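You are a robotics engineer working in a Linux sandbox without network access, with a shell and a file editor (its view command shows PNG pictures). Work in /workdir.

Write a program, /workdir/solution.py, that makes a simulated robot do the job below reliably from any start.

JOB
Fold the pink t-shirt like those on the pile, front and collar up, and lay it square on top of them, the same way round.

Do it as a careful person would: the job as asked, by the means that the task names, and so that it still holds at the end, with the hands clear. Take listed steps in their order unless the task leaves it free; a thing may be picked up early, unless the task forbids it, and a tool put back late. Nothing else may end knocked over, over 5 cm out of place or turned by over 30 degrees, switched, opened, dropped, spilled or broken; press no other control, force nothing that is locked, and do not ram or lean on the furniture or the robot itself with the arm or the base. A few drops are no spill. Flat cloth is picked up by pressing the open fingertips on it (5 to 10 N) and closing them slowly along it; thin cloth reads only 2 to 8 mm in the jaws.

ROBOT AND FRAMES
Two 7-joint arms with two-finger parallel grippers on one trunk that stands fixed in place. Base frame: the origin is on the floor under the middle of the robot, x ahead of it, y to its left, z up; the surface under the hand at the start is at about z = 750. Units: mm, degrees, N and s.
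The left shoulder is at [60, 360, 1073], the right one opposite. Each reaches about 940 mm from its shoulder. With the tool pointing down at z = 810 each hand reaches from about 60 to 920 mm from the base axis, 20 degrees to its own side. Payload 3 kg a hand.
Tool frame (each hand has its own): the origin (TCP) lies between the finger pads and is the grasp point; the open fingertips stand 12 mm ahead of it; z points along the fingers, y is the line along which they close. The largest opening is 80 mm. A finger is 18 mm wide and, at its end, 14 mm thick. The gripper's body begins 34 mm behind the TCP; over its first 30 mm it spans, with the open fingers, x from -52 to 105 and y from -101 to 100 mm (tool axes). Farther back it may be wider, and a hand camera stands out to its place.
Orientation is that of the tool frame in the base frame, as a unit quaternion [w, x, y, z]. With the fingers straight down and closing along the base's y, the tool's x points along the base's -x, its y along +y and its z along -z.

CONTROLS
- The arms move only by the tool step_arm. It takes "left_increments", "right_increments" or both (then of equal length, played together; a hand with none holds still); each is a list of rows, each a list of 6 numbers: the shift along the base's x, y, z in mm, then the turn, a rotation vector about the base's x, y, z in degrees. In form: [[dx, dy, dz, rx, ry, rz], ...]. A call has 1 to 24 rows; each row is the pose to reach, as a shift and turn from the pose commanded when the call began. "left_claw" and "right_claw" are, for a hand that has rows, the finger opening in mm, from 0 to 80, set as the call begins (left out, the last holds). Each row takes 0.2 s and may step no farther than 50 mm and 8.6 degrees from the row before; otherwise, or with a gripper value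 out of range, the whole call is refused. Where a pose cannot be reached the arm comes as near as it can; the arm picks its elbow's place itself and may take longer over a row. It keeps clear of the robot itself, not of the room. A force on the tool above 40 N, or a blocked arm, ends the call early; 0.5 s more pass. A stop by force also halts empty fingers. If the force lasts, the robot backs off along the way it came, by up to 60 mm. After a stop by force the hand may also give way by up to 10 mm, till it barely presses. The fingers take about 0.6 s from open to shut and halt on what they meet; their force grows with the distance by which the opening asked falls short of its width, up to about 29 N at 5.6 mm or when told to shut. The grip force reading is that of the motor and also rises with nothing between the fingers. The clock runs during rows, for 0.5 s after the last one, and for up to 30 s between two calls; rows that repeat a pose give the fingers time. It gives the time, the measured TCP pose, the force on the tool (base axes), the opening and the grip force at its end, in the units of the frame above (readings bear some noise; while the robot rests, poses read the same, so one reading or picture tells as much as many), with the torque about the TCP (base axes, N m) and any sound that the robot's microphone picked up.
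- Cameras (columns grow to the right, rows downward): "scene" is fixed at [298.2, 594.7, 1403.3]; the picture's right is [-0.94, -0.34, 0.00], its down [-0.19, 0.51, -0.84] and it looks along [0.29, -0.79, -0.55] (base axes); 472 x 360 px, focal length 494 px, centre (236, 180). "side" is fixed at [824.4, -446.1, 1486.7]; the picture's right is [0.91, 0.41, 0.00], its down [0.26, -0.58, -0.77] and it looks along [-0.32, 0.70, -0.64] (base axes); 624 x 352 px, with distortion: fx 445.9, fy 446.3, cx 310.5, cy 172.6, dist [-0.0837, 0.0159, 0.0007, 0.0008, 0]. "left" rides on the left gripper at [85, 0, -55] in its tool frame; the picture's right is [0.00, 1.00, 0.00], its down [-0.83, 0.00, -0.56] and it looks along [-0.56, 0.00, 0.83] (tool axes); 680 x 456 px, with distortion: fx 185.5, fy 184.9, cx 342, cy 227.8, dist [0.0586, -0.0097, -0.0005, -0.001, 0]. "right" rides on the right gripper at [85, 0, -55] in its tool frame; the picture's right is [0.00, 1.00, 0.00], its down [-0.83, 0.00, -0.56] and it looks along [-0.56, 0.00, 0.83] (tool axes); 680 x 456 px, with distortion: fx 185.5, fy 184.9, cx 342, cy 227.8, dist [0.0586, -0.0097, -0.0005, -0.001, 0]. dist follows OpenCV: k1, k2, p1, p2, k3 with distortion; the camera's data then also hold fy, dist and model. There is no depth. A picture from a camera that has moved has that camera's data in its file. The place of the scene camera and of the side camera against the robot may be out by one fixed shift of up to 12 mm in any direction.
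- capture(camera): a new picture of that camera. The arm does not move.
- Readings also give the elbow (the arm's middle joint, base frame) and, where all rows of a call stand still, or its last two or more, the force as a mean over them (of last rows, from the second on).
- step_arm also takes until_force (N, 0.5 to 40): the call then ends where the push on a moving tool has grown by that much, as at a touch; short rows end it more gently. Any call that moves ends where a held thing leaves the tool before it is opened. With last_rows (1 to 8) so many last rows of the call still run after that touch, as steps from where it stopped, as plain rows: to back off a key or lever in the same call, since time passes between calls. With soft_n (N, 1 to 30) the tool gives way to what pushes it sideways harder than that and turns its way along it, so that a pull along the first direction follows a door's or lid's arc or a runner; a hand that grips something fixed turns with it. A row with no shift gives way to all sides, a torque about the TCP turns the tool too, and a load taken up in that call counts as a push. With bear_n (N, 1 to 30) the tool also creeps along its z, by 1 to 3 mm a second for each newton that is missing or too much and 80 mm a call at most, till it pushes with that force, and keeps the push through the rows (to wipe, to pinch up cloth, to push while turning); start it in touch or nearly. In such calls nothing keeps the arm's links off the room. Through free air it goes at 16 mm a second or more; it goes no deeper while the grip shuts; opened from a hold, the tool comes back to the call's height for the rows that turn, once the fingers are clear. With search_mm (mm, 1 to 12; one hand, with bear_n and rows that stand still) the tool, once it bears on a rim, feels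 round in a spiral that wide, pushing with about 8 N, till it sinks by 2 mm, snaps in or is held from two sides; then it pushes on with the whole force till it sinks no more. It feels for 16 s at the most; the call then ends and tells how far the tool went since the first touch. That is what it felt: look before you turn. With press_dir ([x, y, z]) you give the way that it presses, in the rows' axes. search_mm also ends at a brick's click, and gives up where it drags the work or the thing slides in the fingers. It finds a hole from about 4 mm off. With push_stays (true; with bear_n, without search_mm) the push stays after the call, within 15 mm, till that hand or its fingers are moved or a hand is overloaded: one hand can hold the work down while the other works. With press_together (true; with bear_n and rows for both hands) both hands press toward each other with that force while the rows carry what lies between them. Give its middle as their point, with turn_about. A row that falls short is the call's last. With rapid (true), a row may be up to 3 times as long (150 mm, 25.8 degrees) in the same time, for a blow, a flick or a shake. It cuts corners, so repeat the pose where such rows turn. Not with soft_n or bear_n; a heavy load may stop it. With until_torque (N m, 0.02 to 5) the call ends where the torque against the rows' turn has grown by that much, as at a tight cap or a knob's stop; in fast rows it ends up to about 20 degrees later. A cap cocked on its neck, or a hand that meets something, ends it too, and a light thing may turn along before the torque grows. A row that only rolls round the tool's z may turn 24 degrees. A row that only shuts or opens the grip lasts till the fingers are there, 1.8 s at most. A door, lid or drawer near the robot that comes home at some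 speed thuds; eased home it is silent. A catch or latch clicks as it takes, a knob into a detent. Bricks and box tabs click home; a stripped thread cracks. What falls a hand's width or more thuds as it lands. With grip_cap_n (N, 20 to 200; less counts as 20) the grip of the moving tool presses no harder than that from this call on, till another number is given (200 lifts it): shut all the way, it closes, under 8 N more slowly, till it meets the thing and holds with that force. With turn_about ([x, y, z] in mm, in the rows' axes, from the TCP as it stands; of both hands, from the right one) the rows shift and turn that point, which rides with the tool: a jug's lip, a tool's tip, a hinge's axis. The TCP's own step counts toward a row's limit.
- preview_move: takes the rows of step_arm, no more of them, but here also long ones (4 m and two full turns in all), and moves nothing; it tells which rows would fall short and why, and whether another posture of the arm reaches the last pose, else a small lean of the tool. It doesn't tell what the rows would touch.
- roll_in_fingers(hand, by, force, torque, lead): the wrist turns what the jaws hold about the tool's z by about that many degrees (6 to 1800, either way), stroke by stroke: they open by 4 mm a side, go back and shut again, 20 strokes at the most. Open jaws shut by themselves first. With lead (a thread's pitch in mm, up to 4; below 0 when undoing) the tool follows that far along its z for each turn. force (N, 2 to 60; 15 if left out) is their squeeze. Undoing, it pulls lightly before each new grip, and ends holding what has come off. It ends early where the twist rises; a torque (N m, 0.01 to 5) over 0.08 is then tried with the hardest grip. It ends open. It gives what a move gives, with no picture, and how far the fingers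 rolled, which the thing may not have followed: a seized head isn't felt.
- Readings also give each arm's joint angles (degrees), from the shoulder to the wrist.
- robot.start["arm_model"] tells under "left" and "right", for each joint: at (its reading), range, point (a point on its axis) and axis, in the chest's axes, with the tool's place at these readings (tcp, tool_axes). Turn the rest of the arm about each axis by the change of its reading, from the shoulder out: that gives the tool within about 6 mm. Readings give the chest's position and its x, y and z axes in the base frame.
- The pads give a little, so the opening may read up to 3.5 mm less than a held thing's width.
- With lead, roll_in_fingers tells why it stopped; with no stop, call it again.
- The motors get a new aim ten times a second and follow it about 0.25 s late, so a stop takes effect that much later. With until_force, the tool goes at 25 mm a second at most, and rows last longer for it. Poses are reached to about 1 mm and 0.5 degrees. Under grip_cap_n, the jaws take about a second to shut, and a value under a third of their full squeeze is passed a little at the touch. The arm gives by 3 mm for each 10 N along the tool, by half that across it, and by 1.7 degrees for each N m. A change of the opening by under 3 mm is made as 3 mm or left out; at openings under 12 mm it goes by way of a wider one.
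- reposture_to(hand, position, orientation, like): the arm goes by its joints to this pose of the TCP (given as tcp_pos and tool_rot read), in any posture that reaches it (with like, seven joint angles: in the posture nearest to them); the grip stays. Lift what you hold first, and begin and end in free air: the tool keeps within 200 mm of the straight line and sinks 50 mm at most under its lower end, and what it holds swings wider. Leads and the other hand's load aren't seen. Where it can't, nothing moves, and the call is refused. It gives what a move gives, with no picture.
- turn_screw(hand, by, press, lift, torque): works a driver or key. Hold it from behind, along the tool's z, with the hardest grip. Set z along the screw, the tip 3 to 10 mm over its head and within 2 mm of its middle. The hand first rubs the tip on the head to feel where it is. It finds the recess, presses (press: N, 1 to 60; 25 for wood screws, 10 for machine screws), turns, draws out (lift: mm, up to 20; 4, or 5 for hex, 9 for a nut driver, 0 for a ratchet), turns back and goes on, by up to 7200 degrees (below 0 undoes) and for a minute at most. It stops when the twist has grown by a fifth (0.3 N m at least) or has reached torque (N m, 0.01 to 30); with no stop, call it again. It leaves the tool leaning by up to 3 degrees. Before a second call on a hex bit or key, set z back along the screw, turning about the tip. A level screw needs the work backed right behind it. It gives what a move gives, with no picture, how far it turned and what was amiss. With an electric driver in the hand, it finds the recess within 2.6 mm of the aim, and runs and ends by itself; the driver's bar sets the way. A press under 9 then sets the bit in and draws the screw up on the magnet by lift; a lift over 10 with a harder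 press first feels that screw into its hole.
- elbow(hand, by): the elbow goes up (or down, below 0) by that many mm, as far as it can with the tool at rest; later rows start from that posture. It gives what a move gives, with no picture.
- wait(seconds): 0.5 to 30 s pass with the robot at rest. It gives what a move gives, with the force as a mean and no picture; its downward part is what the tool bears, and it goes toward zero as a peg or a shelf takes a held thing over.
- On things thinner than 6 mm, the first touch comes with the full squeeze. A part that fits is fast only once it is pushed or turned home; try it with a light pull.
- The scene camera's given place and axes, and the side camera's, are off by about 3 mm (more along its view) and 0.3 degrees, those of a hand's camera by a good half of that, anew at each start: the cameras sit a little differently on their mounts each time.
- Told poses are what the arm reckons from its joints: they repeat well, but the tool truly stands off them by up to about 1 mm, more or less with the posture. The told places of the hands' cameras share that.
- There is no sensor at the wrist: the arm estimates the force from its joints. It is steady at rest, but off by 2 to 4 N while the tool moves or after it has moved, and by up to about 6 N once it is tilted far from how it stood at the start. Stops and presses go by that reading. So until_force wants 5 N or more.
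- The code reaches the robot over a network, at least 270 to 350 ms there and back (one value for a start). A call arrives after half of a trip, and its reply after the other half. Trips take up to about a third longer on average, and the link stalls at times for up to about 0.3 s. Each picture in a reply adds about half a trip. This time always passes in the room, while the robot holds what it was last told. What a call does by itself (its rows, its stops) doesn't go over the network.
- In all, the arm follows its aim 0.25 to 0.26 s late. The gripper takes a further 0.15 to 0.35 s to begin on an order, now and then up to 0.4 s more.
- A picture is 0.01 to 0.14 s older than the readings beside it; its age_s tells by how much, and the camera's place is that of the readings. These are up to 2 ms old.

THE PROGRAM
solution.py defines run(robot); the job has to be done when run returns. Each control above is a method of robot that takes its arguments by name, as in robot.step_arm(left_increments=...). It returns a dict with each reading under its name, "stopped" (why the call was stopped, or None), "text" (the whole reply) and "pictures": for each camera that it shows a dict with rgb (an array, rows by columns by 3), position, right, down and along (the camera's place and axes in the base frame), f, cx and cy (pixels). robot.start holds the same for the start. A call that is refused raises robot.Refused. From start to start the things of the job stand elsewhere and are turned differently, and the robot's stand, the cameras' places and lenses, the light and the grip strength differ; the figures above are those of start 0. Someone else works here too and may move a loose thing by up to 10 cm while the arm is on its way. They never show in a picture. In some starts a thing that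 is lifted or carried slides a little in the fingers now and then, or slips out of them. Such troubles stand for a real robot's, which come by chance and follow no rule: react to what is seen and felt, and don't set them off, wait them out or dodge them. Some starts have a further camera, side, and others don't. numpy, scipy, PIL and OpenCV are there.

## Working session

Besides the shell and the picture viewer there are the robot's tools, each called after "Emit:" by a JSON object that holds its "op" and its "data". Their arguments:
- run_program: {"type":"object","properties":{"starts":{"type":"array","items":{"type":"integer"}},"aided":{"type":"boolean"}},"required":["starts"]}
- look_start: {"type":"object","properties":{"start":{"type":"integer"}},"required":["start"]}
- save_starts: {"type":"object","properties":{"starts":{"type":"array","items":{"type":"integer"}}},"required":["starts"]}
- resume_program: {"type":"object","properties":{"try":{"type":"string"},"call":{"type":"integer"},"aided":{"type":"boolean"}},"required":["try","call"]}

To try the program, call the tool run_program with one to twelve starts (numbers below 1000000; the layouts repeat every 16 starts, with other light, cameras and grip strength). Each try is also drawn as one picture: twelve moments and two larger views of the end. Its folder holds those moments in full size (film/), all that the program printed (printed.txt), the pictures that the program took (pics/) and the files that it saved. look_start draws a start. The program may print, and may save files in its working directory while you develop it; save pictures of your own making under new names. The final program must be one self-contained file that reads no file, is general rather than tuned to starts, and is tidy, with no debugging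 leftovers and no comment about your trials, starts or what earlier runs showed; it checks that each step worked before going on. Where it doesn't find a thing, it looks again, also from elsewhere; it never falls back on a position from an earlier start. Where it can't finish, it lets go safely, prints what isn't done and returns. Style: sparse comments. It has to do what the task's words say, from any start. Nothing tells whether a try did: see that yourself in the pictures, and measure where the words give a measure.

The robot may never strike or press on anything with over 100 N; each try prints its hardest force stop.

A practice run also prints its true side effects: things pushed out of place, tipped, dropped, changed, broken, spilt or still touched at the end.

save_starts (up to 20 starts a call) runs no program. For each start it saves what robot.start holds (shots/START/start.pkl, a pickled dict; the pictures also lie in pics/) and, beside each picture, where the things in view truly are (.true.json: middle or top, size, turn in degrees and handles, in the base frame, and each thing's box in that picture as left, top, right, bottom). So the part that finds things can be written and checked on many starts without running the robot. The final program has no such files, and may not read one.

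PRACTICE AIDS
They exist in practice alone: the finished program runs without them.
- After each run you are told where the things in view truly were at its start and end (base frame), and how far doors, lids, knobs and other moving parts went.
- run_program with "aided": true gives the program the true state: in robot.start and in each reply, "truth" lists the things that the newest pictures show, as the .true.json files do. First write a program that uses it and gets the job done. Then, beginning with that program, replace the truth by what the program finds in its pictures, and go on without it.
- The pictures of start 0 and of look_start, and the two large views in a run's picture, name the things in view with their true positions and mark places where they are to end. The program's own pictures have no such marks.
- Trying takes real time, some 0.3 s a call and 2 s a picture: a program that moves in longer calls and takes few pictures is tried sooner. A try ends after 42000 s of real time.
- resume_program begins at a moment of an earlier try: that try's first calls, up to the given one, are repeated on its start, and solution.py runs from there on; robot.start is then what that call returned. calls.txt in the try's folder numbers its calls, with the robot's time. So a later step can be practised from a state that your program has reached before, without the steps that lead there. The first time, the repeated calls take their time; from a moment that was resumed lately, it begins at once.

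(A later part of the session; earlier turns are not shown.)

```bash
cd /workdir && cat src/core.py
```

```text
"""Spread a crumpled t-shirt, fold it and stack it on the pile of folded ones."""
import itertools

import cv2
import numpy as np
from scipy import ndimage, optimize, stats
from scipy.spatial.transform import Rotation

LEFT, RIGHT = HANDS = ("left", "right")
OTHER = {LEFT: RIGHT, RIGHT: LEFT}
SIDE = {LEFT: 1.0, RIGHT: -1.0}
SHOULDER = {LEFT: np.array([60.0, 360.0, 1073.0]), RIGHT: np.array([60.0, -360.0, 1073.0])}
TABLE_Z = 750.0
FINGERTIP = 12.0
NEAREST = 290.0
PINCH_REACH, LOW_REACH, HIGH_REACH = 835.0, 865.0, 900.0
DOWN = np.diag([-1.0, 1.0, -1.0])

SOFTNESS = 14.0

CELL = 2.0
GRID_X = np.arange(100.0, 1250.0, CELL)
GRID_Y = np.arange(-1000.0, 850.0, CELL)


class Trouble(Exception):
    """The job cannot go on."""


class Mishap(Exception):
    """A step failed and can be made good."""


# ---------------------------------------------------------------- geometry

def unit(v):
    v = np.asarray(v, float)
    return v / max(np.linalg.norm(v), 1e-9)


def heading(v):
    return np.degrees(np.arctan2(v[1], v[0]))


def direction(angle):
    return np.array([np.cos(np.radians(angle)), np.sin(np.radians(angle))])


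def normal(v):
    return np.array([-v[1], v[0]])


def wrap(angle, period=360.0):
    return (angle + period / 2) % period - period / 2


def turned(points, angle):
    d = direction(angle)
    return np.asarray(points, float) @ np.array([d, normal(d)])


def at(xy, height):
    return np.array([xy[0], xy[1], TABLE_Z + height])


def rotation(vector):
    return Rotation.from_rotvec(vector).as_matrix()


def tool(yaw, tilt=0.0):
    """Fingers down, camera behind them as seen along yaw; tilt swings them ahead."""
    return Rotation.from_euler("ZY", [yaw, -tilt], degrees=True).as_matrix() @ DOWN


def bearing(hand, xy):
    return heading(np.asarray(xy)[:2] - SHOULDER[hand][:2])


def radius(hand, xy):
    return np.linalg.norm(np.asarray(xy)[..., :2] - SHOULDER[hand][:2], axis=-1)


def slack(hand, pos, rot):
    """How far the wrist is from the limit of the stretched arm."""
    arm = pos - 207.0 * rot[:, 2] - SHOULDER[hand]
    along = arm @ rot[:, 2]
    across = np.linalg.norm(arm - along * rot[:, 2])
    return 719.0 - np.hypot(along, across - 88.0)


def air_pose(hand, xy, height, yaw, tilt=0.0):
    """Fingertips at the given height; leans outward as the reach demands, and rises if the lean needs room."""
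    axis = np.append(-normal(direction(bearing(hand, xy))), 0.0)
    for lean in np.arange(0.0, min(75.0, 38.0 + 0.5 * height), 2.0):
        rot = rotation(axis * np.radians(lean)) @ tool(yaw, tilt)
        pos = at(xy, max(height, 2.0 * (lean - 19.0))) - FINGERTIP * rot[:, 2]
        if slack(hand, pos, rot) > 12:
            break
    return pos, rot


def press_pose(hand, xy, height, yaw, tilt=0.0):
    """Level fingertips at the given height; strays from the tilt, then from the yaw, as the reach demands."""
    natural = bearing(hand, xy)
    for swerve in range(0, 91, 10):
        turn = yaw + np.clip(wrap(natural - yaw, 180.0), -swerve, swerve)
        for slant in sorted(range(-32, 21, 4), key=lambda t: abs(t - tilt)):
            rot = tool(turn, slant)
            pos = at(xy, height + 7.0 * abs(np.sin(np.radians(slant)))) - FINGERTIP * rot[:, 2]
            if slack(hand, pos, rot) > 7:
                return pos, rot
    return air_pose(hand, xy, height, yaw)


def leaning_pose(hand, xy, height, way):
    """Level fingertips that lead along the way, with the camera on top."""
    middle = bearing(hand, xy) - SIDE[hand] * 45.0
    rot = tool(middle + np.clip(wrap(way + 180.0 - middle), -155, 155), -44.0)
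    return at(xy, height + 5.0) - FINGERTIP * rot[:, 2], rot


def raised(pose, rise):
    return pose[0] + [0.0, 0.0, rise], pose[1]


def twist(hand, xy, yaw):
    """How far the last joint stands from the middle of its range."""
    return abs(yaw - bearing(hand, xy) + SIDE[hand] * 45.0)


def unwound(hand, pos, rot):
    """The yaw of a pose, counted so that it stays within the last joint's range."""
    middle = bearing(hand, pos) - SIDE[hand] * 45.0
    return middle + wrap(heading(rot[:, 1]) - 90.0 - middle)


def easy_yaw(hand, xy, ridge, swing=0.0, goal=None, facing=None):
    """A yaw that pinches up a ridge of this heading and leaves room for a swing on the way to the goal."""
    def strain(yaw):
        worst = max(twist(hand, xy, yaw), twist(hand, xy if goal is None else goal, yaw + swing))
        liked = bearing(hand, xy) / 2 if facing is None else heading(facing - xy)
        return worst + 5 * max(worst - 140, 0) - (25 if facing is None else 90) * np.cos(np.radians(yaw + swing / 2 - liked))

    return min(wrap(ridge, 180.0) + np.array([-180.0, 0.0, 180.0]), key=strain)


def reach_margin(hand, xy, limit):
    r = radius(hand, xy)
    return np.minimum(limit - r, r - NEAREST)


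def pair_margin(left, right, limit):
    """How well both hands can be at these places at once: their reach, and how far they are from crossing."""
    rays = [(left + right) / 2 - SHOULDER[hand][:2] for hand in HANDS]
    ahead = sum(ray / np.linalg.norm(ray, axis=-1, keepdims=True).clip(min=1) for ray in rays)
    apart = left - right
    abreast = (ahead[..., 0] * apart[..., 1] - ahead[..., 1] * apart[..., 0]) / np.linalg.norm(ahead, axis=-1).clip(min=0.1)
    return np.min([reach_margin(LEFT, left, limit), reach_margin(RIGHT, right, limit), 0.8 * (abreast - 55.0)], axis=0)


# ---------------------------------------------------------------- pictures

def project(pic, points):
    d = points - pic["position"]
    depth = d @ pic["along"]
    ahead = depth > 1.0
    depth = np.where(ahead, depth, 1.0)
    x, y = d @ pic["right"] / depth, d @ pic["down"] / depth
    r2 = x * x + y * y
    if "dist" in pic:
        k1, k2, p1, p2, k3 = pic["dist"]
        gain = 1 + r2 * (k1 + r2 * (k2 + r2 * k3))
        x, y = (x * gain + 2 * p1 * x * y + p2 * (r2 + 2 * x * x),
                y * gain + p1 * (r2 + 2 * y * y) + 2 * p2 * x * y)
    ahead &= r2 < 5.5
    u = np.where(ahead, pic["cx"] + pic["f"] * x, -99.0)
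    v = np.where(ahead, pic["cy"] + pic.get("fy", pic["f"]) * y, -99.0)
    return u.astype(np.float32), v.astype(np.float32)


def relief(pics, zone, heights):
    """The height at each point of a grid: that at which the grain of two pictures agrees best."""
    greys = [np.log(pic["rgb"].sum(axis=2, dtype=np.float32) + 12.0) for pic in pics]
    scores = []
    for height in heights:
        points = np.dstack([zone, np.full(zone.shape[:2], TABLE_Z + height)])
        agreement = 1.0
        for pic, grey in zip(pics, greys):
            flat = cv2.remap(grey, *project(pic, points), cv2.INTER_LINEAR)
            grain = cv2.GaussianBlur(flat, (0, 0), 1.0) - cv2.GaussianBlur(flat, (0, 0), 4.0)
            agreement = agreement * grain / np.sqrt(cv2.GaussianBlur(grain * grain, (0, 0), 4.0) + 1e-5)
        scores.append(cv2.GaussianBlur(agreement, (0, 0), 6.0))
    return heights[np.argmax(scores, axis=0)]


def cells(xy):
    return (np.asarray(xy, float) - [GRID_X[0], GRID_Y[0]]) / CELL


def places(mask):
    return np.argwhere(mask) * CELL + [GRID_X[0], GRID_Y[0]]


def sample(grid, xy, outside=0.0):
    index = np.moveaxis(cells(xy), -1, 0)
    return ndimage.map_coordinates(grid, index.reshape(2, -1), order=1, cval=outside,
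                                   output=float).reshape(index.shape[1:])


def drawn(polygon):
    mask = np.zeros((len(GRID_X), len(GRID_Y)), np.uint8)
    cv2.fillPoly(mask, [np.round(cells(polygon)[:, ::-1] * 16).astype(np.int32)], 1, shift=4)
    return mask > 0


def disc(radius):
    size = 2 * int(round(radius / CELL)) + 1
    return cv2.getStructuringElement(cv2.MORPH_ELLIPSE, (size, size))


def opened(mask, radius):
    return cv2.morphologyEx(mask.astype(np.uint8), cv2.MORPH_OPEN, disc(radius)) > 0


def closed(mask, radius):
    return cv2.morphologyEx(mask.astype(np.uint8), cv2.MORPH_CLOSE, disc(radius)) > 0


def grown(mask, radius):
    return cv2.dilate(mask.astype(np.uint8), disc(radius)) > 0


def depth_inside(mask):
    """Signed distance to the mask's outline in mm, positive inside."""
    inner = cv2.distanceTransform(mask.astype(np.uint8), cv2.DIST_L2, 5)
    outer = cv2.distanceTransform((~mask).astype(np.uint8), cv2.DIST_L2, 5)
    return np.where(mask, inner - 0.5, 0.5 - outer) * CELL


def biggest(mask, within=None):
    count, labels = cv2.connectedComponents(mask.astype(np.uint8))
    sizes = np.bincount(labels[mask if within is None else mask & within], minlength=count)
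    if count < 2 or sizes[1:].max() == 0:
        return np.zeros_like(mask)
    return labels == 1 + np.argmax(sizes[1:])


def outline(mask):
    contours, _ = cv2.findContours(mask.astype(np.uint8), cv2.RETR_EXTERNAL, cv2.CHAIN_APPROX_NONE)
    return max(contours, key=len)[:, 0, ::-1] * CELL + [GRID_X[0], GRID_Y[0]]


def area(mask):
    return mask.sum() * CELL ** 2


class View:
    """A picture of a hand camera, laid onto a level plane and sorted by colour."""

    def __init__(self, pic, height=4.0):
        self.pic = pic
        step = 4
        x, y = np.meshgrid(GRID_X[0] + CELL * (np.arange(0, len(GRID_X) + step, step) + (step - 1) / 2),
                           GRID_Y[0] + CELL * (np.arange(0, len(GRID_Y) + step, step) + (step - 1) / 2),
                           indexing="ij")
        coarse = project(pic, np.dstack([x, y, np.full(x.shape, TABLE_Z + height)]))
        u, v = (cv2.resize(m, None, fx=step, fy=step)[:len(GRID_X), :len(GRID_Y)] for m in coarse)
        rows, columns = pic["rgb"].shape[:2]
        solid = cv2.erode((coarse[0] > -90).astype(np.uint8), np.ones((3, 3), np.uint8))
        solid = cv2.resize(solid, None, fx=step, fy=step, interpolation=cv2.INTER_NEAREST)
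        self.seen = ((u > 1) & (u < columns - 2) & (v > 1) & (v < 0.8 * rows)
                     & (solid[:len(GRID_X), :len(GRID_Y)] > 0))
        smooth = cv2.GaussianBlur(pic["rgb"].astype(np.float32), (0, 0), 0.6)
        self.rgb = cv2.remap(smooth, u, v, cv2.INTER_LINEAR)
        log = np.log(self.rgb + 4.0)
        red, blue = log[..., 0] - log[..., 1], log[..., 2] - log[..., 1]
        woody = self.seen & (red > 0.16) & (red < 0.42) & (blue < -0.24)
        if woody.sum() > 2000:
            red, blue = red + 0.25 - np.median(red[woody]), blue - 0.36 - np.median(blue[woody])
        self.red, self.blue, self.light = red, blue, log.mean(axis=2)
        self.wood = self.seen & (red > 0.15) & (red < 0.5) & (blue < -0.17)
        self.pink = self.seen & (red > 0.24) & (blue >= -0.17) & (self.rgb[..., 0] > 25)
        self.printed = self.seen & (red > 0.85)
        self.teal = self.seen & (red < -0.11) & (np.abs(blue) < 0.2) & (self.rgb[..., 1] > 35)


# ---------------------------------------------------------------- arms

class Arms:
    def __init__(self, robot):
        self.robot = robot
        self.last = robot.start
        self.pose = {hand: self.measured(hand) for hand in HANDS}

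    def measured(self, hand):
        w, x, y, z = self.last[hand + "_tool_rot"]
        return np.array(self.last[hand + "_tcp_pos"], float), Rotation.from_quat([x, y, z, w]).as_matrix()

    @property
    def time(self):
        return self.last["t"]

    def pos(self, hand):
        return self.pose[hand][0].copy()

    def yaw(self, hand):
        return unwound(hand, *self.pose[hand])

    def gap(self, hand):
        return self.last[hand + "_finger_gap"]

    def force(self, hand):
        return np.array(self.last[hand + "_force"], float)

    def shifted(self, hand, shift):
        return self.pose[hand][0] + shift, self.pose[hand][1]

    def rows(self, legs, stride):
        """A leg is {hand: pose}, with an own stride in mm if paired with one, or a number of rows to wait."""
        now, rows = dict(self.pose), []
        for leg in legs:
            if isinstance(leg, int):
                rows += [now] * leg
                continue
            leg, step = leg if isinstance(leg, tuple) else (leg, stride)
            goal = {**now, **leg}
            shift = {h: goal[h][0] - now[h][0] for h in HANDS}
            spin = {h: np.radians([0, 0, unwound(h, *now[h]) - unwound(h, *goal[h])]) for h in HANDS}
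            tip = {h: Rotation.from_matrix(goal[h][1] @ (now[h][1] @ rotation(spin[h])).T).as_rotvec() for h in HANDS}
            swing = np.radians(8.2 if stride <= 50 else 20.0)
            count = int(np.ceil(max(max(np.linalg.norm(shift[h]) / step, np.linalg.norm(now[h][1] @ spin[h] + tip[h]) / swing, 1)
                                    for h in HANDS)))
            for share in np.arange(1, count + 1) / count:
                rows.append({h: (now[h][0] + share * shift[h], rotation(share * tip[h]) @ now[h][1] @ rotation(share * spin[h]))
                             for h in HANDS})
            now = goal
        return rows

    def increments(self, rows, hands):
        call = {}
        for hand in hands:
            pos, rot = self.pose[hand]
            call[hand + "_increments"] = [
                [*map(float, row[hand][0] - pos),
                 *map(float, Rotation.from_matrix(row[hand][1] @ rot.T).as_rotvec(degrees=True))]
                for row in rows]
        return call

    def move(self, legs, jaws=None, stride=48.0, **options):
        """Play the legs; returns why the move ended early, or None."""
        jaws = jaws or {}
        hands = set(jaws)
        for leg in legs:
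            if not isinstance(leg, int):
                hands |= set(leg[0] if isinstance(leg, tuple) else leg)
        if stride > 50:
            options["rapid"] = True
        rows = self.rows(legs, stride)
        for first in range(0, len(rows), 24):
            part = rows[first:first + 24]
            claws = {hand + "_claw": float(jaws[hand]) for hand in jaws if first == 0}
            self.last = self.robot.step_arm(**self.increments(part, hands), **claws, **options)
            astray = False
            for hand in hands:
                measured = self.measured(hand)
                off = np.linalg.norm(measured[0] - part[-1][hand][0]) > 14
                free = off or self.last["stopped"] or "bear_n" in options
                self.pose[hand] = measured if free else part[-1][hand]
                astray |= bool(off)
            if self.last["stopped"] or (astray and "bear_n" not in options):
                return self.last["stopped"] or "an arm fell short"
        return None

    def untwist(self, hand):
        """Bring an elbow that has swung far out of the arm's plane back up."""
        if abs(self.last[hand + "_joint angles"][2]) < 80:
            return
        pos, rot = self.pose[hand]
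        x, y, z, w = Rotation.from_matrix(rot).as_quat()
        like = [-bearing(hand, pos), 10.0, 0.0, 100.0, 0.0, 60.0, self.yaw(hand) - bearing(hand, pos)]
        try:
            self.last = self.robot.reposture_to(hand=hand, position=pos.tolist(), orientation=[w, x, y, z],
                                                like=[float(angle) for angle in like])
            self.pose[hand] = self.measured(hand)
        except self.robot.Refused:
            pass

    def picture(self, camera):
        return self.robot.capture(camera=camera)["pictures"][camera]


# ---------------------------------------------------------------- table

class Table:
    """Where the table's top is, and how much of it is free."""

    def __init__(self, views):
        wood = np.any([v.wood for v in views], axis=0)
        pink = np.any([v.pink for v in views], axis=0)
        top = biggest(opened(closed(wood, 4), 14))
        if area(top) < 1e5:
            raise Trouble("the table is not in view")
        self.top = drawn(cv2.convexHull(outline(top).astype(np.float32))[:, 0])
        shirt = biggest(opened(pink & ~wood & self.top, 10))
        bare = closed(top | (grown(shirt, 30) & self.top), 10)
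        self.free = biggest(opened(bare, 90), shirt if shirt.any() else None)
        self.free = grown(self.free, 45) & bare
        self.room = depth_inside(self.free)

    def best_place(self, margins, angles):
        """The spot and angle with the best soft minimum of margins(place), where place maps a point there."""
        spots = np.stack(np.meshgrid(np.arange(250.0, 950.0, 10.0), np.arange(-600.0, 650.0, 10.0)), -1).reshape(-1, 2)
        spots = spots[sample(self.room, spots, -999) > 0]
        best = (-np.inf, None, None)
        for angle in angles:
            listed = np.clip(margins(lambda *xy: spots + turned(xy, angle)), -900, 900)
            score = -SOFTNESS * np.log(np.exp(-listed / SOFTNESS).sum(axis=0))
            i = np.argmax(score)
            if score[i] > best[0]:
                best = (score[i], spots[i], angle)
        return best

    def space(self, xy, needed=0.0):
        return sample(self.room, xy, -999) - needed
```

```bash
cd /workdir && cat src/shirt.py
```

```text
# ---------------------------------------------------------------- shirt

# Half the outline of a spread t-shirt: x runs from the hem to the collar, y to the side.
HEM, ARMPIT, CUFF, SLEEVE, SHOULDER_SEAM, COLLAR, NAPE = HALF_OUTLINE = np.array(
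    [(-205, 157), (53, 157), (21, 208), (95, 245), (162, 152), (200, 54), (189, 25)], float)
BEND = 8.0


def mirrored(point, side):
    return np.asarray(point, float) * [1.0, side]


def along_polygon(polygon, count):
    ring = np.vstack([polygon, polygon[:1]])
    way = np.append(0.0, np.cumsum(np.linalg.norm(np.diff(ring, axis=0), axis=1)))
    stops = np.linspace(0.0, way[-1], count, endpoint=False)
    return np.column_stack([np.interp(stops, way, ring[:, 0]), np.interp(stops, way, ring[:, 1])])


class Shirt:
    """The outline of a t-shirt that lies open, or with one crease, matched to what is seen."""

    ANCHOR = np.array([GRID_X.mean(), GRID_Y.mean()])
    POLYGON = np.vstack([HALF_OUTLINE, mirrored(HALF_OUTLINE[::-1], -1)])
    DEPTH = depth_inside(drawn(POLYGON + ANCHOR))
    RIM = along_polygon(POLYGON, 90)
    BODY = places(DEPTH > 0)[::37] - ANCHOR
    NO_CREASE = (0.0, 400.0)
    PLAY = np.array([np.inf, np.inf, np.inf, 0.14, 0.14, np.inf, np.inf])

    def __init__(self, mask):
        self.mask, self.edge, self.depth = mask, outline(mask), depth_inside(mask)
        self.samples = along_polygon(self.edge, 110)
        fits = [self.refine(start) for start in self.search()]
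        self.error, values = min(fits, key=lambda fit: fit[0] + 0.8 * (fit[1][6] < 400))
        self.centre, self.angle, self.scale, self.crease = values[:2], values[2], values[3:5], values[5:]

    @classmethod
    def inside(cls, points, crease):
        n = direction(crease[0])
        gap = crease[1] - points @ n
        layers = [sample(cls.DEPTH, p + cls.ANCHOR, -200) for p in (points, points + (2 * gap + BEND)[..., None] * n)]
        return np.minimum(np.maximum(*layers), gap)

    @staticmethod
    def creased(points, crease):
        n = direction(crease[0])
        over = np.clip(points @ n - crease[1], 0.0, None)
        return points - (over + np.clip(over - BEND, 0.0, None))[..., None] * n

    def search(self):
        middle, size, samples = places(self.mask).mean(axis=0), area(self.mask), self.samples[::2]
        angles = np.arange(0.0, 360.0, 10.0)
        turns = np.array([turned(samples - middle, -angle) for angle in angles])
        found = []
        for crease in [self.NO_CREASE] + [(a, d) for a in range(0, 360, 15) for d in range(5, 200, 27)]:
            points = self.creased(self.BODY, crease)
            single = (points == self.BODY).all(axis=1) | (sample(self.DEPTH, points + self.ANCHOR) < 0)
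            if crease != self.NO_CREASE and abs(single.sum() * 37 * CELL ** 2 / size - 1) > 0.2:
                continue
            centre = points[single].mean(axis=0)
            errors = np.abs(self.inside(turns + centre, crease)).clip(max=40).mean(axis=1)
            angle = angles[np.argmin(errors)]
            found.append((errors.min(), np.array([*(middle - turned(centre, angle)), angle, 1.0, 1.0, *crease])))
        return [found[0][1]] + [start for _, start in sorted(found[1:], key=lambda f: f[0])[:7]]

    def refine(self, start):
        free = 5 if start[6] >= 400 else 7

        def misfit(values):
            v = np.append(values, start[free:])
            seen = self.inside(turned(self.samples - v[:2], -v[2]) / v[3:5], v[5:])
            rim = sample(self.depth, v[:2] + turned(self.creased(self.RIM, v[5:]) * v[3:5], v[2]), -200)
            return np.concatenate([seen, rim.clip(max=0), np.repeat(v[3:5] - 1, 12) * 90])

        fit = optimize.least_squares(misfit, start[:free], loss="soft_l1", f_scale=4.0, max_nfev=25, ftol=1e-3,
                                     x_scale=[5, 5, 1.5, 0.02, 0.02, 2, 5][:free],
                                     bounds=(1 - self.PLAY[:free], 1 + self.PLAY[:free]))
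        return np.abs(fit.fun[:-24]).clip(max=40).sum() / len(self.samples), np.append(fit.x, start[free:])

    def beyond(self, points):
        return points @ direction(self.crease[0]) - self.crease[1]

    def place(self, points):
        return self.centre + turned(self.creased(np.asarray(points, float), self.crease) * self.scale, self.angle)

    def corner(self, point):
        """Where this corner of the shirt is, if it stands out of the outline by itself."""
        guess = self.place(point)
        tip = tip_near(self.mask, guess, guess - self.edge.mean(axis=0))
        twin = point - 2 * self.beyond(point) * direction(self.crease[0])
        covered = sample(self.DEPTH, twin + self.ANCHOR, -200) > 4 and abs(self.beyond(point)) > 25
        others = [mirrored(p, side) for p in (HEM, SLEEVE) for side in (1, -1)]
        crowded = np.sort(np.linalg.norm(self.place(others) - guess, axis=1))[1] < 66
        blunt = corner_angle(self.mask, tip) > (150 if self.error < 7.5 else 125)
        if self.error > 9.5 or covered or crowded or blunt or np.linalg.norm(tip - guess) > 40:
            return None
        return tip


def tip_near(mask, guess, outward):
    edge = outline(mask)
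    gaps = np.linalg.norm(edge - guess, axis=1)
    near = edge[gaps < gaps.min() + 28]
    scores = near @ unit(outward)
    return near[scores > scores.max() - 1.5].mean(axis=0)


def corner_angle(mask, tip):
    return 360.0 * np.mean(sample(mask, tip + 45.0 * direction(np.arange(0.0, 360.0, 4.0)).T))


def sharp_corners(mask):
    """The pointed places of an outline with their angles, the sharpest first."""
    ring = along_polygon(outline(mask), 300)
    angles, found = np.array([corner_angle(mask, p) for p in ring]), []
    for i in np.argsort(angles):
        if angles[i] < 118 and all(np.linalg.norm(ring[i] - tip) > 45 for tip, _ in found):
            found.append((ring[i], angles[i]))
    return found


class Piece:
    """Cloth on the table, measured along and across its own heading."""

    def see(self, mask):
        self.mask, self.points = mask, turned(places(mask) - self.centre, -self.angle)

    def place(self, *xy):
        return self.centre + turned(xy, self.angle)

    def extent(self, axis, sign, middle, span):
        band = self.points[np.abs(self.points[:, 1 - axis] - middle) < span]
        if len(band) < 10:
            raise Mishap("the shirt is not where it was laid")
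        return sign * np.percentile(sign * band[:, axis], 99.6)

    def end(self, sign, across=0.0, span=10.0):
        return self.extent(0, sign, across, span)

    def side(self, sign, along, span=14.0):
        return self.extent(1, sign, along, span)


class Trunk(Piece):
    """The body of a shirt that lies open, whatever its sleeves do."""

    def __init__(self, shirt):
        def on_sleeve(points):
            return (np.abs(points[:, 1]) > 148) & (points[:, 0] > 10)

        def misfit(v):
            local = turned(shirt.samples - v[:2], -v[2]) / v[3:]
            seen = sample(Shirt.DEPTH, local + Shirt.ANCHOR, -200)
            rim = sample(shirt.depth, v[:2] + turned(Shirt.RIM[~on_sleeve(Shirt.RIM)] * v[3:], v[2]), -200)
            return np.concatenate([np.where(on_sleeve(local), seen.clip(max=0), seen), rim.clip(max=0), (v[3:] - 1) * 100])

        middle = places(shirt.mask).mean(axis=0)
        fit = min((optimize.least_squares(misfit, [*middle, angle, 1, 1], loss="soft_l1", f_scale=4.0, max_nfev=25,
                                          ftol=1e-3, x_scale=[5, 5, 1.5, 0.02, 0.02])
                   for angle in shirt.angle + np.arange(0, 360, 90)), key=lambda fit: fit.cost)
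        self.centre, self.angle, self.scale = fit.x[:2], fit.x[2], fit.x[3:]
        self.error = np.abs(fit.fun[:-2]).sum() / len(shirt.samples)
        self.see(shirt.mask)

    def hem_corner(self, side):
        zone = self.points[self.points[:, 0] < -110]
        scores = zone @ [-0.45, side]
        return self.place(*zone[scores > scores.max() - 2.5].mean(axis=0))

    def sleeve_end(self, side):
        band = self.points[np.abs(self.points[:, 0] - 85) < 55]
        outer = band[side * band[:, 1] > side * self.side(side, 85, 55) - 10]
        return np.array([outer[:, 0].mean(), side * (side * outer[:, 1]).max()])


class Slab(Piece):
    """A folded, roughly oblong piece whose length runs near the given heading."""

    def __init__(self, mask, angle):
        core = biggest(opened(mask, 24))
        if not core.any():
            raise Mishap("the folded shirt is not in view")
        middle, _, turn = cv2.minAreaRect(outline(core).astype(np.float32))
        self.angle = angle + wrap(turn - angle, 90.0)
        self.centre = np.array(middle)
        for _ in range(2):
            self.see(core)
            low, high = self.end(-1, span=60), self.end(1, span=60)
            stations = np.arange(low + 25, high - 35, 6.0)
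            if len(stations) < 5:
                raise Mishap("the folded shirt is too short")
            left, right = (np.array([self.side(side, x, 4) for x in stations]) for side in (1, -1))
            slope, offset = stats.theilslopes((left + right) / 2, stations, method="joint")[:2]
            self.centre = self.place((low + high) / 2, offset + slope * (low + high) / 2)
            self.angle += np.degrees(np.arctan(slope))
        self.see(mask)
        low, high = self.end(-1, span=60), self.end(1, span=60)
        self.centre = self.place((low + high) / 2, 0)
        self.length, self.width = high - low + CELL, np.median(left - right) + CELL
        self.see(mask)
        self.overhang = (np.abs(self.points) - [self.length / 2, self.width / 2]).max()
        self.fill = area(mask) / (self.length * self.width)
        self.size = np.array([self.length, self.width])

    def corners(self):
        return self.centre + turned(self.size / 2 * [(1, 1), (1, -1), (-1, -1), (-1, 1)], self.angle)

    def grid(self, along, across):
        return self.centre + turned(np.stack(np.meshgrid(along, across, indexing="ij"), -1), self.angle)

    def furrows(self, view):
        """How dark the valleys in the middle of the top are, leaving out the print and the collar."""
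        shade = cv2.GaussianBlur(np.log(view.rgb[..., 0] + 4.0), (0, 0), 1.0)
        zone = self.grid(np.linspace(20, self.length - 60, 80) - self.length / 2, np.linspace(-55, 55, 56)).reshape(-1, 2)
        zone = zone[sample(grown(closed(view.printed, 8), 6), zone) < 0.1]
        return np.percentile(sample(cv2.morphologyEx(shade, cv2.MORPH_BLACKHAT, disc(20)), zone), 97)

    def crest(self, pics):
        """How high the top rises above the table."""
        zone = self.grid(*[np.arange(-half, half, 1.5) for half in self.size / 2 - 10])
        heights = relief(pics, zone, np.arange(20.0, 140.0, 3.0))
        return np.percentile(heights[sample(depth_inside(self.mask), zone) > 12], 97)


class Pile(Slab):
    """The topmost folded shirt: its middle, size and the heading of its collar."""

    HEIGHT, RIM_HEIGHT = 40.0, 32.0
    ROUNDING = 10.0

    @classmethod
    def seen_in(cls, view):
        mask = biggest(opened(closed(view.teal, 4), 10))
        if 2.5e4 < area(mask) < 6e4 and not (grown(mask, 8) & ~view.seen).any():
            return cls(view, mask)
        return None

    def __init__(self, view, mask):
        _, size, angle = cv2.minAreaRect(outline(mask).astype(np.float32))
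        super().__init__(mask, angle + 90.0 * (size[1] > size[0]))
        angle = self.angle
        detail = np.abs(view.light - cv2.GaussianBlur(view.light, (0, 0), 5))
        zone = np.stack(np.meshgrid(np.linspace(-75, -25, 25) + self.length / 2, np.linspace(-55, 55, 45)), -1)
        self.angle = max((angle, angle + 180.0), key=lambda a: sample(detail, self.centre + turned(zone, a)).mean())
        self.size = self.size + self.ROUNDING
        self.centre = self.place(5.0, 0.0)
```

```bash
cd /workdir && sed -n 1,330p src/job.py
```

```text
# ---------------------------------------------------------------- job

# A grip: distance from the side edge, distance from the end edge, opening of the jaws.
HEM_HOLD = (13.0, 20.0, 38.0)
HEM_FOLD = (18.0, 14.0, 34.0)
SLEEVE_FOLD = (22.0, 0.0, 38.0)
END_FOLD = (20.0, 21.0, 42.0)
CARRY = (0.0, 30.0, 76.0)
SWEEP, DRAW, STROKE, NARROW = 55.0, 70.0, 26.0, 0.0
SLEEVE_TAKEUP, HEM_TAKEUP, HALF_TAKEUP = 7.0, 1.0, 18.0
LAY_REACH = 830.0
PATIENCE = 900.0


class Grip:
    def __init__(self, xy, ridge, opening, tilt=0.0):
        self.xy, self.ridge, self.opening, self.tilt = np.asarray(xy, float), ridge, opening, tilt


def tip_grip(mask, tip):
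    points = places(mask)
    near = points[np.linalg.norm(points - tip, axis=1) < 45]
    inward = unit((near if len(near) > 10 else points).mean(axis=0) - tip)
    return Grip(tip + 17.0 * inward, heading(inward), 42.0)


def in_turn(goal, now, far_first):
    """Legs to the goal; of two hands one behind the other, each goes while the other is out of its way."""
    if len(goal) == 2:
        apart = now[LEFT][0] - now[RIGHT][0]
        if abs(apart[0]) > apart[1]:
            return [{h: goal[h]} for h in sorted(HANDS, key=lambda h: now[h][0][0], reverse=far_first)]
    return [goal]


def either_way(first, second, limits):
    """The margin of the better way to share two paths between the hands."""
    return np.maximum(*[np.min([pair_margin(l, r, limit) for l, r, limit in zip(left, right, limits)], axis=0)
                        for left, right in ((first, second), (second, first))])


def alone(hand, start, goal):
    return np.minimum(reach_margin(hand, start, PINCH_REACH), reach_margin(hand, goal, LOW_REACH))


class Job:
    def __init__(self, robot):
        self.arms = Arms(robot)
        self.views = [View(robot.start["pictures"][hand]) for hand in HANDS]
        self.table = self.pile = self.home = None
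        self.spot = np.array([550.0, 0.0])
        self.tries = 0
        self.lays = []
        self.tangled = False

    def move(self, *args, **options):
        why = self.arms.move(*args, **options)
        if why:
            raise Mishap(why)

    def holds(self, hand):
        return 0.7 < self.arms.gap(hand) < 28

    def check_hold(self, hands):
        if not all(self.holds(hand) for hand in hands):
            raise Mishap("the cloth slipped out")

    # ---- looking

    def cloth(self, views):
        pink = np.any([v.pink for v in views], axis=0) & ~np.any([v.wood for v in views], axis=0)
        return biggest(closed(opened(pink, 3), 4), grown(self.table.top, 20))

    def look_pose(self, hand, xy, height=400.0):
        out = np.asarray(xy, float) - SHOULDER[hand][:2]
        return air_pose(hand, SHOULDER[hand][:2] + unit(out) * np.clip(np.linalg.norm(out), 430, 740), height, 0.0, -12.0)

    def aside(self, hand, xy):
        return {hand: self.look_pose(hand, xy + [-40, SIDE[hand] * 380])}

    def look(self, centre, before=(), jaws=None):
        self.spot = np.asarray(centre, float)
        goal = {h: self.look_pose(h, self.spot + [15, SIDE[h] * 180]) for h in HANDS}
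        self.move([*before, *in_turn(goal, self.arms.pose, True)], jaws, 130)
        for hand in HANDS:
            self.arms.untwist(hand)
        self.views = [View(self.arms.picture(hand)) for hand in HANDS]
        return self.cloth(self.views)

    def let_go(self, centre, hands=HANDS, opening=46, sweep=None):
        """Open the fingers, stroke the pinched edge flat on the way to the sweep's poses, rise and look."""
        ends = sweep or {h: self.arms.pose[h] for h in hands}
        rise = {h: raised(pose, 70) for h, pose in ends.items()}
        return self.look(centre, [1, *[(sweep, 20)] * bool(sweep), (rise, 35)], dict.fromkeys(hands, opening))

    def survey(self):
        views = list(self.views)
        self.table = Table(views)
        mask = self.cloth(views)
        self.look(places(mask if area(mask) > 5000 else self.table.free).mean(axis=0))
        self.table = Table(views + self.views)
        return self.cloth(self.views)

    def front_up(self, mask):
        prints = np.any([v.printed for v in self.views], axis=0)
        return area(opened(closed(prints & mask, 6), 6)) > 1300

    def find_shirt(self):
        middle = places(self.table.free).mean(axis=0)
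        for centre in (middle, (middle + self.pile.centre) / 2, middle + [0, 200]):
            mask = self.look(centre)
            if area(mask) > 8000:
                return mask
        raise Trouble("the pink t-shirt is not in view")

    def view_from_above(self, xy, height, hand=None):
        hand = hand or min(HANDS, key=lambda h: radius(h, xy))
        crowded = np.linalg.norm(self.arms.pos(OTHER[hand])[:2] - xy) < 300 and not self.holds(OTHER[hand])
        self.move([*[self.aside(OTHER[hand], xy)] * bool(crowded), {hand: self.look_pose(hand, xy + [50, 0], 330)}], stride=130)
        return View(self.arms.picture(hand), height)

    def teal_spot(self, views):
        teal = biggest(opened(np.any([v.teal for v in views], axis=0) & grown(self.table.top, 60), 10))
        return places(teal).mean(axis=0) if area(teal) > 4000 else None

    def find_pile(self, near=None, hand=None):
        for shift in ((0, -400), (150, -600), (200, -250), (0, 300)):
            view = self.view_from_above(self.spot + shift if near is None else near, Pile.RIM_HEIGHT, hand)
            pile, near = Pile.seen_in(view), self.teal_spot([view])
            if pile:
                self.pile = pile
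                return
        raise Trouble("the pile is not in view")

    # ---- pinching

    def press(self, grips, yaws, top, others=None):
        def leg(height):
            return {h: press_pose(h, g.xy, height, yaws[h], g.tilt) for h, g in grips.items()}

        down = leg(top - 2.5)
        above = [{h: raised(pose, rise) for h, pose in down.items()} for rise in (100, 30, 10)]
        why = self.arms.move([*in_turn({**above[0], **(others or {})}, {**down, **(others or {})}, False),
                              (above[1], 72), (above[2], 21), (down, 7)], {h: g.opening for h, g in grips.items()}, 130)
        if why and any(np.linalg.norm(self.arms.pos(h) - down[h][0]) > 12 for h in grips):
            raise Mishap(why)
        for step in (2.0, 2.5, 3.0, 3.5, 4.0, 4.0, 4.0):
            push = {h: self.arms.force(h)[2] for h in grips}
            rise = {h: -step if f < 3.0 else (f - 8) / 7 if f > 14 else 0.0 for h, f in push.items()}
            if not any(rise.values()):
                break
            self.arms.move([{h: self.arms.shifted(h, [0, 0, rise[h]]) for h in grips}])

    def pinch(self, grips, yaws=None, top=3.0, others=None, inward=None):
        yaws = yaws or {h: easy_yaw(h, g.xy, g.ridge) for h, g in grips.items()}
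        for _ in range(2):
            self.press(grips, yaws, top, others)
            if self.arms.move([1], dict.fromkeys(grips, 0)):
                self.move([1], dict.fromkeys(grips, 0))
            grips = {h: Grip(g.xy + (0 if inward is None else 7 * inward), g.ridge, g.opening + 8, g.tilt)
                     for h, g in grips.items() if not self.holds(h)}
            if not grips:
                return
        raise Mishap("the fingers closed on nothing")

    # ---- spreading

    def pick_up(self, mask):
        """Pinch the shirt anywhere, on the table if it can be had there, else on the pile."""
        over_pile = depth_inside(self.pile.mask)
        depth = np.min([depth_inside(mask), self.table.room + 15, -over_pile - 30], axis=0)
        top, opening = (15.0, 42.0) if area(mask) < 5.5e4 else (7.0, 50.0)
        if depth.max() < 20 and (mask & (over_pile > 20)).any():
            depth, top, opening = np.minimum(depth_inside(mask), over_pile - 10), Pile.HEIGHT + 14, 32.0
        if depth.max() < 5:
            raise Trouble("the pink t-shirt lies where it cannot be picked up")
        points = places(depth > min(35.0, 0.7 * depth.max()))
        hand = min(HANDS, key=lambda h: radius(h, points.mean(axis=0)))
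        scores = points @ direction(SIDE[hand] * 90 + 70 * self.tries) + 4 * reach_margin(hand, points, 790).clip(max=0)
        self.tries += 1
        grip = Grip(points[np.argmax(scores)], 0.0, opening)
        self.pinch({hand: grip}, top=top, others=self.aside(OTHER[hand], grip.xy))
        if top > Pile.HEIGHT:
            self.move([({hand: self.arms.shifted(hand, [0, 0, 100])}, 30), {hand: air_pose(hand, grip.xy, 450, self.arms.yaw(hand))}])
        return hand

    def put_down(self, hand, xy):
        yaw = easy_yaw(hand, xy, 0.0)
        self.move([{**self.aside(OTHER[hand], xy), hand: air_pose(hand, xy + [60, 0], 420, yaw)},
                   ({hand: air_pose(hand, xy - [60, 0], 50, yaw)}, 50)], stride=80)
        return self.let_go(xy, [hand])

    def take_lowest_point(self, holder):
        """Hang the shirt from one hand, trail it out on the table and pinch its end with the other, if it is long enough."""
        taker, arms, space = OTHER[holder], self.arms, self.table.space
        _, spot, angle = self.table.best_place(lambda place: [
            reach_margin(holder, place(0, 0), 860), reach_margin(holder, place(600, 0), LOW_REACH),
            pair_margin(*[place(330, 0), place(600, 0)][::-1 if holder == LEFT else 1], PINCH_REACH),
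            reach_margin(taker, place(100, 0), 800), radius(taker, place(100, 0)) - 350, radius(holder, place(600, 0)) - 350,
            space(place(0, 0), 60), space(place(150, 0), 100), space(place(340, 0), 80), space(place(600, 0), -190)],
            SIDE[holder] * 90 + np.arange(-45, 46, 15))
        way, end = direction(angle), spot + 600 * direction(angle)
        yaw = easy_yaw(holder, end, angle, facing=spot)
        rise = {h: arms.shifted(h, [0, 0, 110 if h == holder else 60]) for h in HANDS if arms.pos(h)[2] < TABLE_Z + 250}
        trail = [({holder: air_pose(holder, spot + ahead * way, height, yaw)}, 62) for ahead, height in ((60, 495), (300, 395))]
        self.move([int(self.holds(taker)), (rise, 60),
                   {holder: air_pose(holder, spot, 560, yaw), taker: self.look_pose(taker, spot - 320 * way, 380)}, 3, *trail,
                   ({holder: air_pose(holder, end, 130, yaw),
                     taker: self.look_pose(taker, spot + 170 * way + [30, 0], 290)}, 75)], {taker: 60}, 120)
        self.check_hold([holder])
        self.spot = spot + 300 * way
        mask = self.cloth([View(arms.picture(taker))])
        points = places(mask & (self.table.room > 0))
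        if len(points) < 500:
            return False
        reach = points @ way
        ends = [(tip @ way + 0.7 * pointed, tip) for tip, pointed in sharp_corners(mask) if space(tip) > 0]
        ends.append((reach.min() + 100, points[reach < reach.min() + 2].mean(axis=0)))
        grip = tip_grip(mask, min(ends, key=lambda option: option[0])[1])
        if np.linalg.norm(grip.xy - end) < 150 or radius(taker, grip.xy) > LOW_REACH:
            return False
        if np.linalg.norm(grip.xy - end) < 270:
            grip.ridge, grip.tilt = angle + np.clip(wrap(grip.ridge - angle), -25, 25), 12.0
        self.pinch({taker: grip}, {taker: easy_yaw(taker, grip.xy, grip.ridge, facing=end)}, inward=way)
        return True

    def open_out(self, holder, regrips):
        self.lays, self.tangled = [], False
        for _ in range(regrips):
            if not self.take_lowest_point(holder):
                return self.put_down(holder, self.spot)
            holder = OTHER[holder]
        return self.stretch_and_lay()

    def stretch_and_lay(self):
        """Pull the shirt taut between the hands and draw it out on the table."""
        arms, space = self.arms, self.table.space

        def site(span, depth):
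            return self.table.best_place(lambda place: [
                pair_margin(place(0, span / 2), place(0, -span / 2), LOW_REACH),
                pair_margin(place(-depth - 50, span / 2), place(-depth - 50, -span / 2), 930) - 40,
                pair_margin(place(-290, 160), place(-290, -160), PINCH_REACH),
                *[space(place(x, side * y), 12) for x, y in ((0, 250), (-depth, 170)) for side in (1, -1)]],
                range(-50, 51, 10))[1:]

        def abreast(ahead, span, height):
            return {h: air_pose(h, spot + turned((ahead, SIDE[h] * span / 2), angle), height, angle - SIDE[h] * 80)
                    for h in HANDS}

        spot, angle = site(500, 300)
        span = np.clip(np.linalg.norm(arms.pos(LEFT) - arms.pos(RIGHT)) - 20, 225, 420)
        rise = {h: arms.shifted(h, [0, 0, 60]) for h in HANDS}
        self.move([(rise, 60), abreast(-350, span, 390)], stride=85)
        self.check_hold(HANDS)
        arms.move([(abreast(-350, 560, 390), 6)], until_force=5.5)
        self.check_hold(HANDS)
        span, legs = np.linalg.norm(arms.pos(LEFT) - arms.pos(RIGHT)) - 14, []
        if span < 390:
            span = max(span - 28, 230)
            spot, angle = site(span, 400)
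            legs = [abreast(-450, span, 450), 2, abreast(-440, span, 415)]
        self.move([*legs, abreast(-20, span, 50), abreast(0, span - 14, 16)], stride=58)
        return self.let_go(spot + turned((-150 - 40 * bool(legs), 0), angle))

    def folding_margins(self, place):
        margins = [self.table.space(place(*mirrored(point, side)), needed) for side in (1, -1)
                   for point, needed in ((HEM, 5), (CUFF, 0), (SLEEVE, 0), (SHOULDER_SEAM, -10), (COLLAR, -20))]
        for side in (1, -1):
            for path in ([place(85, side * 222), place(75, -side * 55)], [place(-195, side * 140), place(-195, side * 40)]):
                margins.append(np.maximum(*[alone(hand, *path) for hand in HANDS]))
        return margins + [either_way(*[[place(-195, y), place(180, y)] for y in (80, -80)], (PINCH_REACH - 10, LOW_REACH))]

    def lay_by_hem(self, corners, middle, flip):
        """Lift the shirt by its hem and draw it out on the table, turning it over once or twice."""
        arms, (from_side, from_end, opening) = self.arms, HEM_HOLD
        across = unit(corners[LEFT] - corners[RIGHT])
        inward = np.sign(normal(across) @ (middle - corners[LEFT])) * normal(across)
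        grips = {h: Grip(corners[h] - SIDE[h] * from_side * across + from_end * inward, heading(across), opening) for h in HANDS}
        side = np.sign(normal(inward) @ across) * (-1 if flip else 1)
        half = np.linalg.norm(grips[LEFT].xy - grips[RIGHT].xy) / 2 + 2
        _, centre, angle = self.table.best_place(lambda place: self.folding_margins(place) + [
            pair_margin(place(-170, side * half), place(-170, -side * half), LOW_REACH),
            pair_margin(place(235, side * half), place(235, -side * half), HIGH_REACH) + 15],
            np.arange(-80, 81, 5) + (0 if side > 0 else 180))
        swing = wrap(angle + side * 90 - heading(across))
        yaws = {h: easy_yaw(h, g.xy, g.ridge, swing, centre, grips[OTHER[h]].xy) for h, g in grips.items()}
        self.pinch(grips, yaws, inward=inward)

        def abreast(ahead, height):
            return {h: air_pose(h, centre + turned((-ahead, SIDE[h] * side * half), angle), height, yaws[h] + swing)
                    for h in HANDS}

        def farthest(places):
            return next((x for x in places if all(slack(h, *p) > 5 for h, p in abreast(x, 410).items())), places[-1])

        start, legs = farthest(range(-275, -150, 10)), [({h: arms.shifted(h, [*(30 * inward), 70]) for h in HANDS}, 45)]
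        if not flip:
            back = farthest(range(150, 20, -10))
            legs += [abreast(back, 410), 3, (abreast(back - 10, 375), 52), (abreast(back - 290, 130), 52)]
        self.move([*legs, abreast(start, 410), 3], stride=70)
        self.check_hold(HANDS)
        self.move([abreast(start + 10, 375), abreast(128, 26), (abreast(168, 10), 25)], stride=52)
        self.lays.append("hem")
        return self.let_go(centre, opening=26, sweep=abreast(168 + SWEEP, 8))

    def share(self, points):
        """Two points by the hand that takes each, if both are known and within reach."""
        if any(point is None for point in points):
            return None
        left, right = max((points, points[::-1]), key=lambda pair: pair_margin(*pair, PINCH_REACH + 15))
        if pair_margin(left, right, PINCH_REACH + 15) < -5 or min(self.table.space(left), self.table.space(right)) < -8:
            return None
        return {LEFT: left, RIGHT: right}

    def spread(self, shirt):
        """One step toward a shirt that lies open and face down."""
        mask = shirt.mask
        if self.tangled or area(mask) < 5.5e4 or len(self.lays) > 5:
            return self.open_out(self.pick_up(mask), 2)
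        hems, sleeves = ([shirt.corner(mirrored(point, side)) for side in (1, -1)] for point in (HEM, SLEEVE))
        hem = self.share(hems)
        if hem and 255 < np.linalg.norm(hem[LEFT] - hem[RIGHT]) < 345:
            return self.lay_by_hem(hem, shirt.edge.mean(axis=0), self.front_up(mask) or area(mask) < 1.1e5)
        pairs = [("sleeves", self.share(sleeves))]
        if shirt.error < 8 and area(mask) < 1e5:
            pairs += [("diagonal", self.share([hems[i], sleeves[1 - i]])) for i in (0, 1)]
        else:
```

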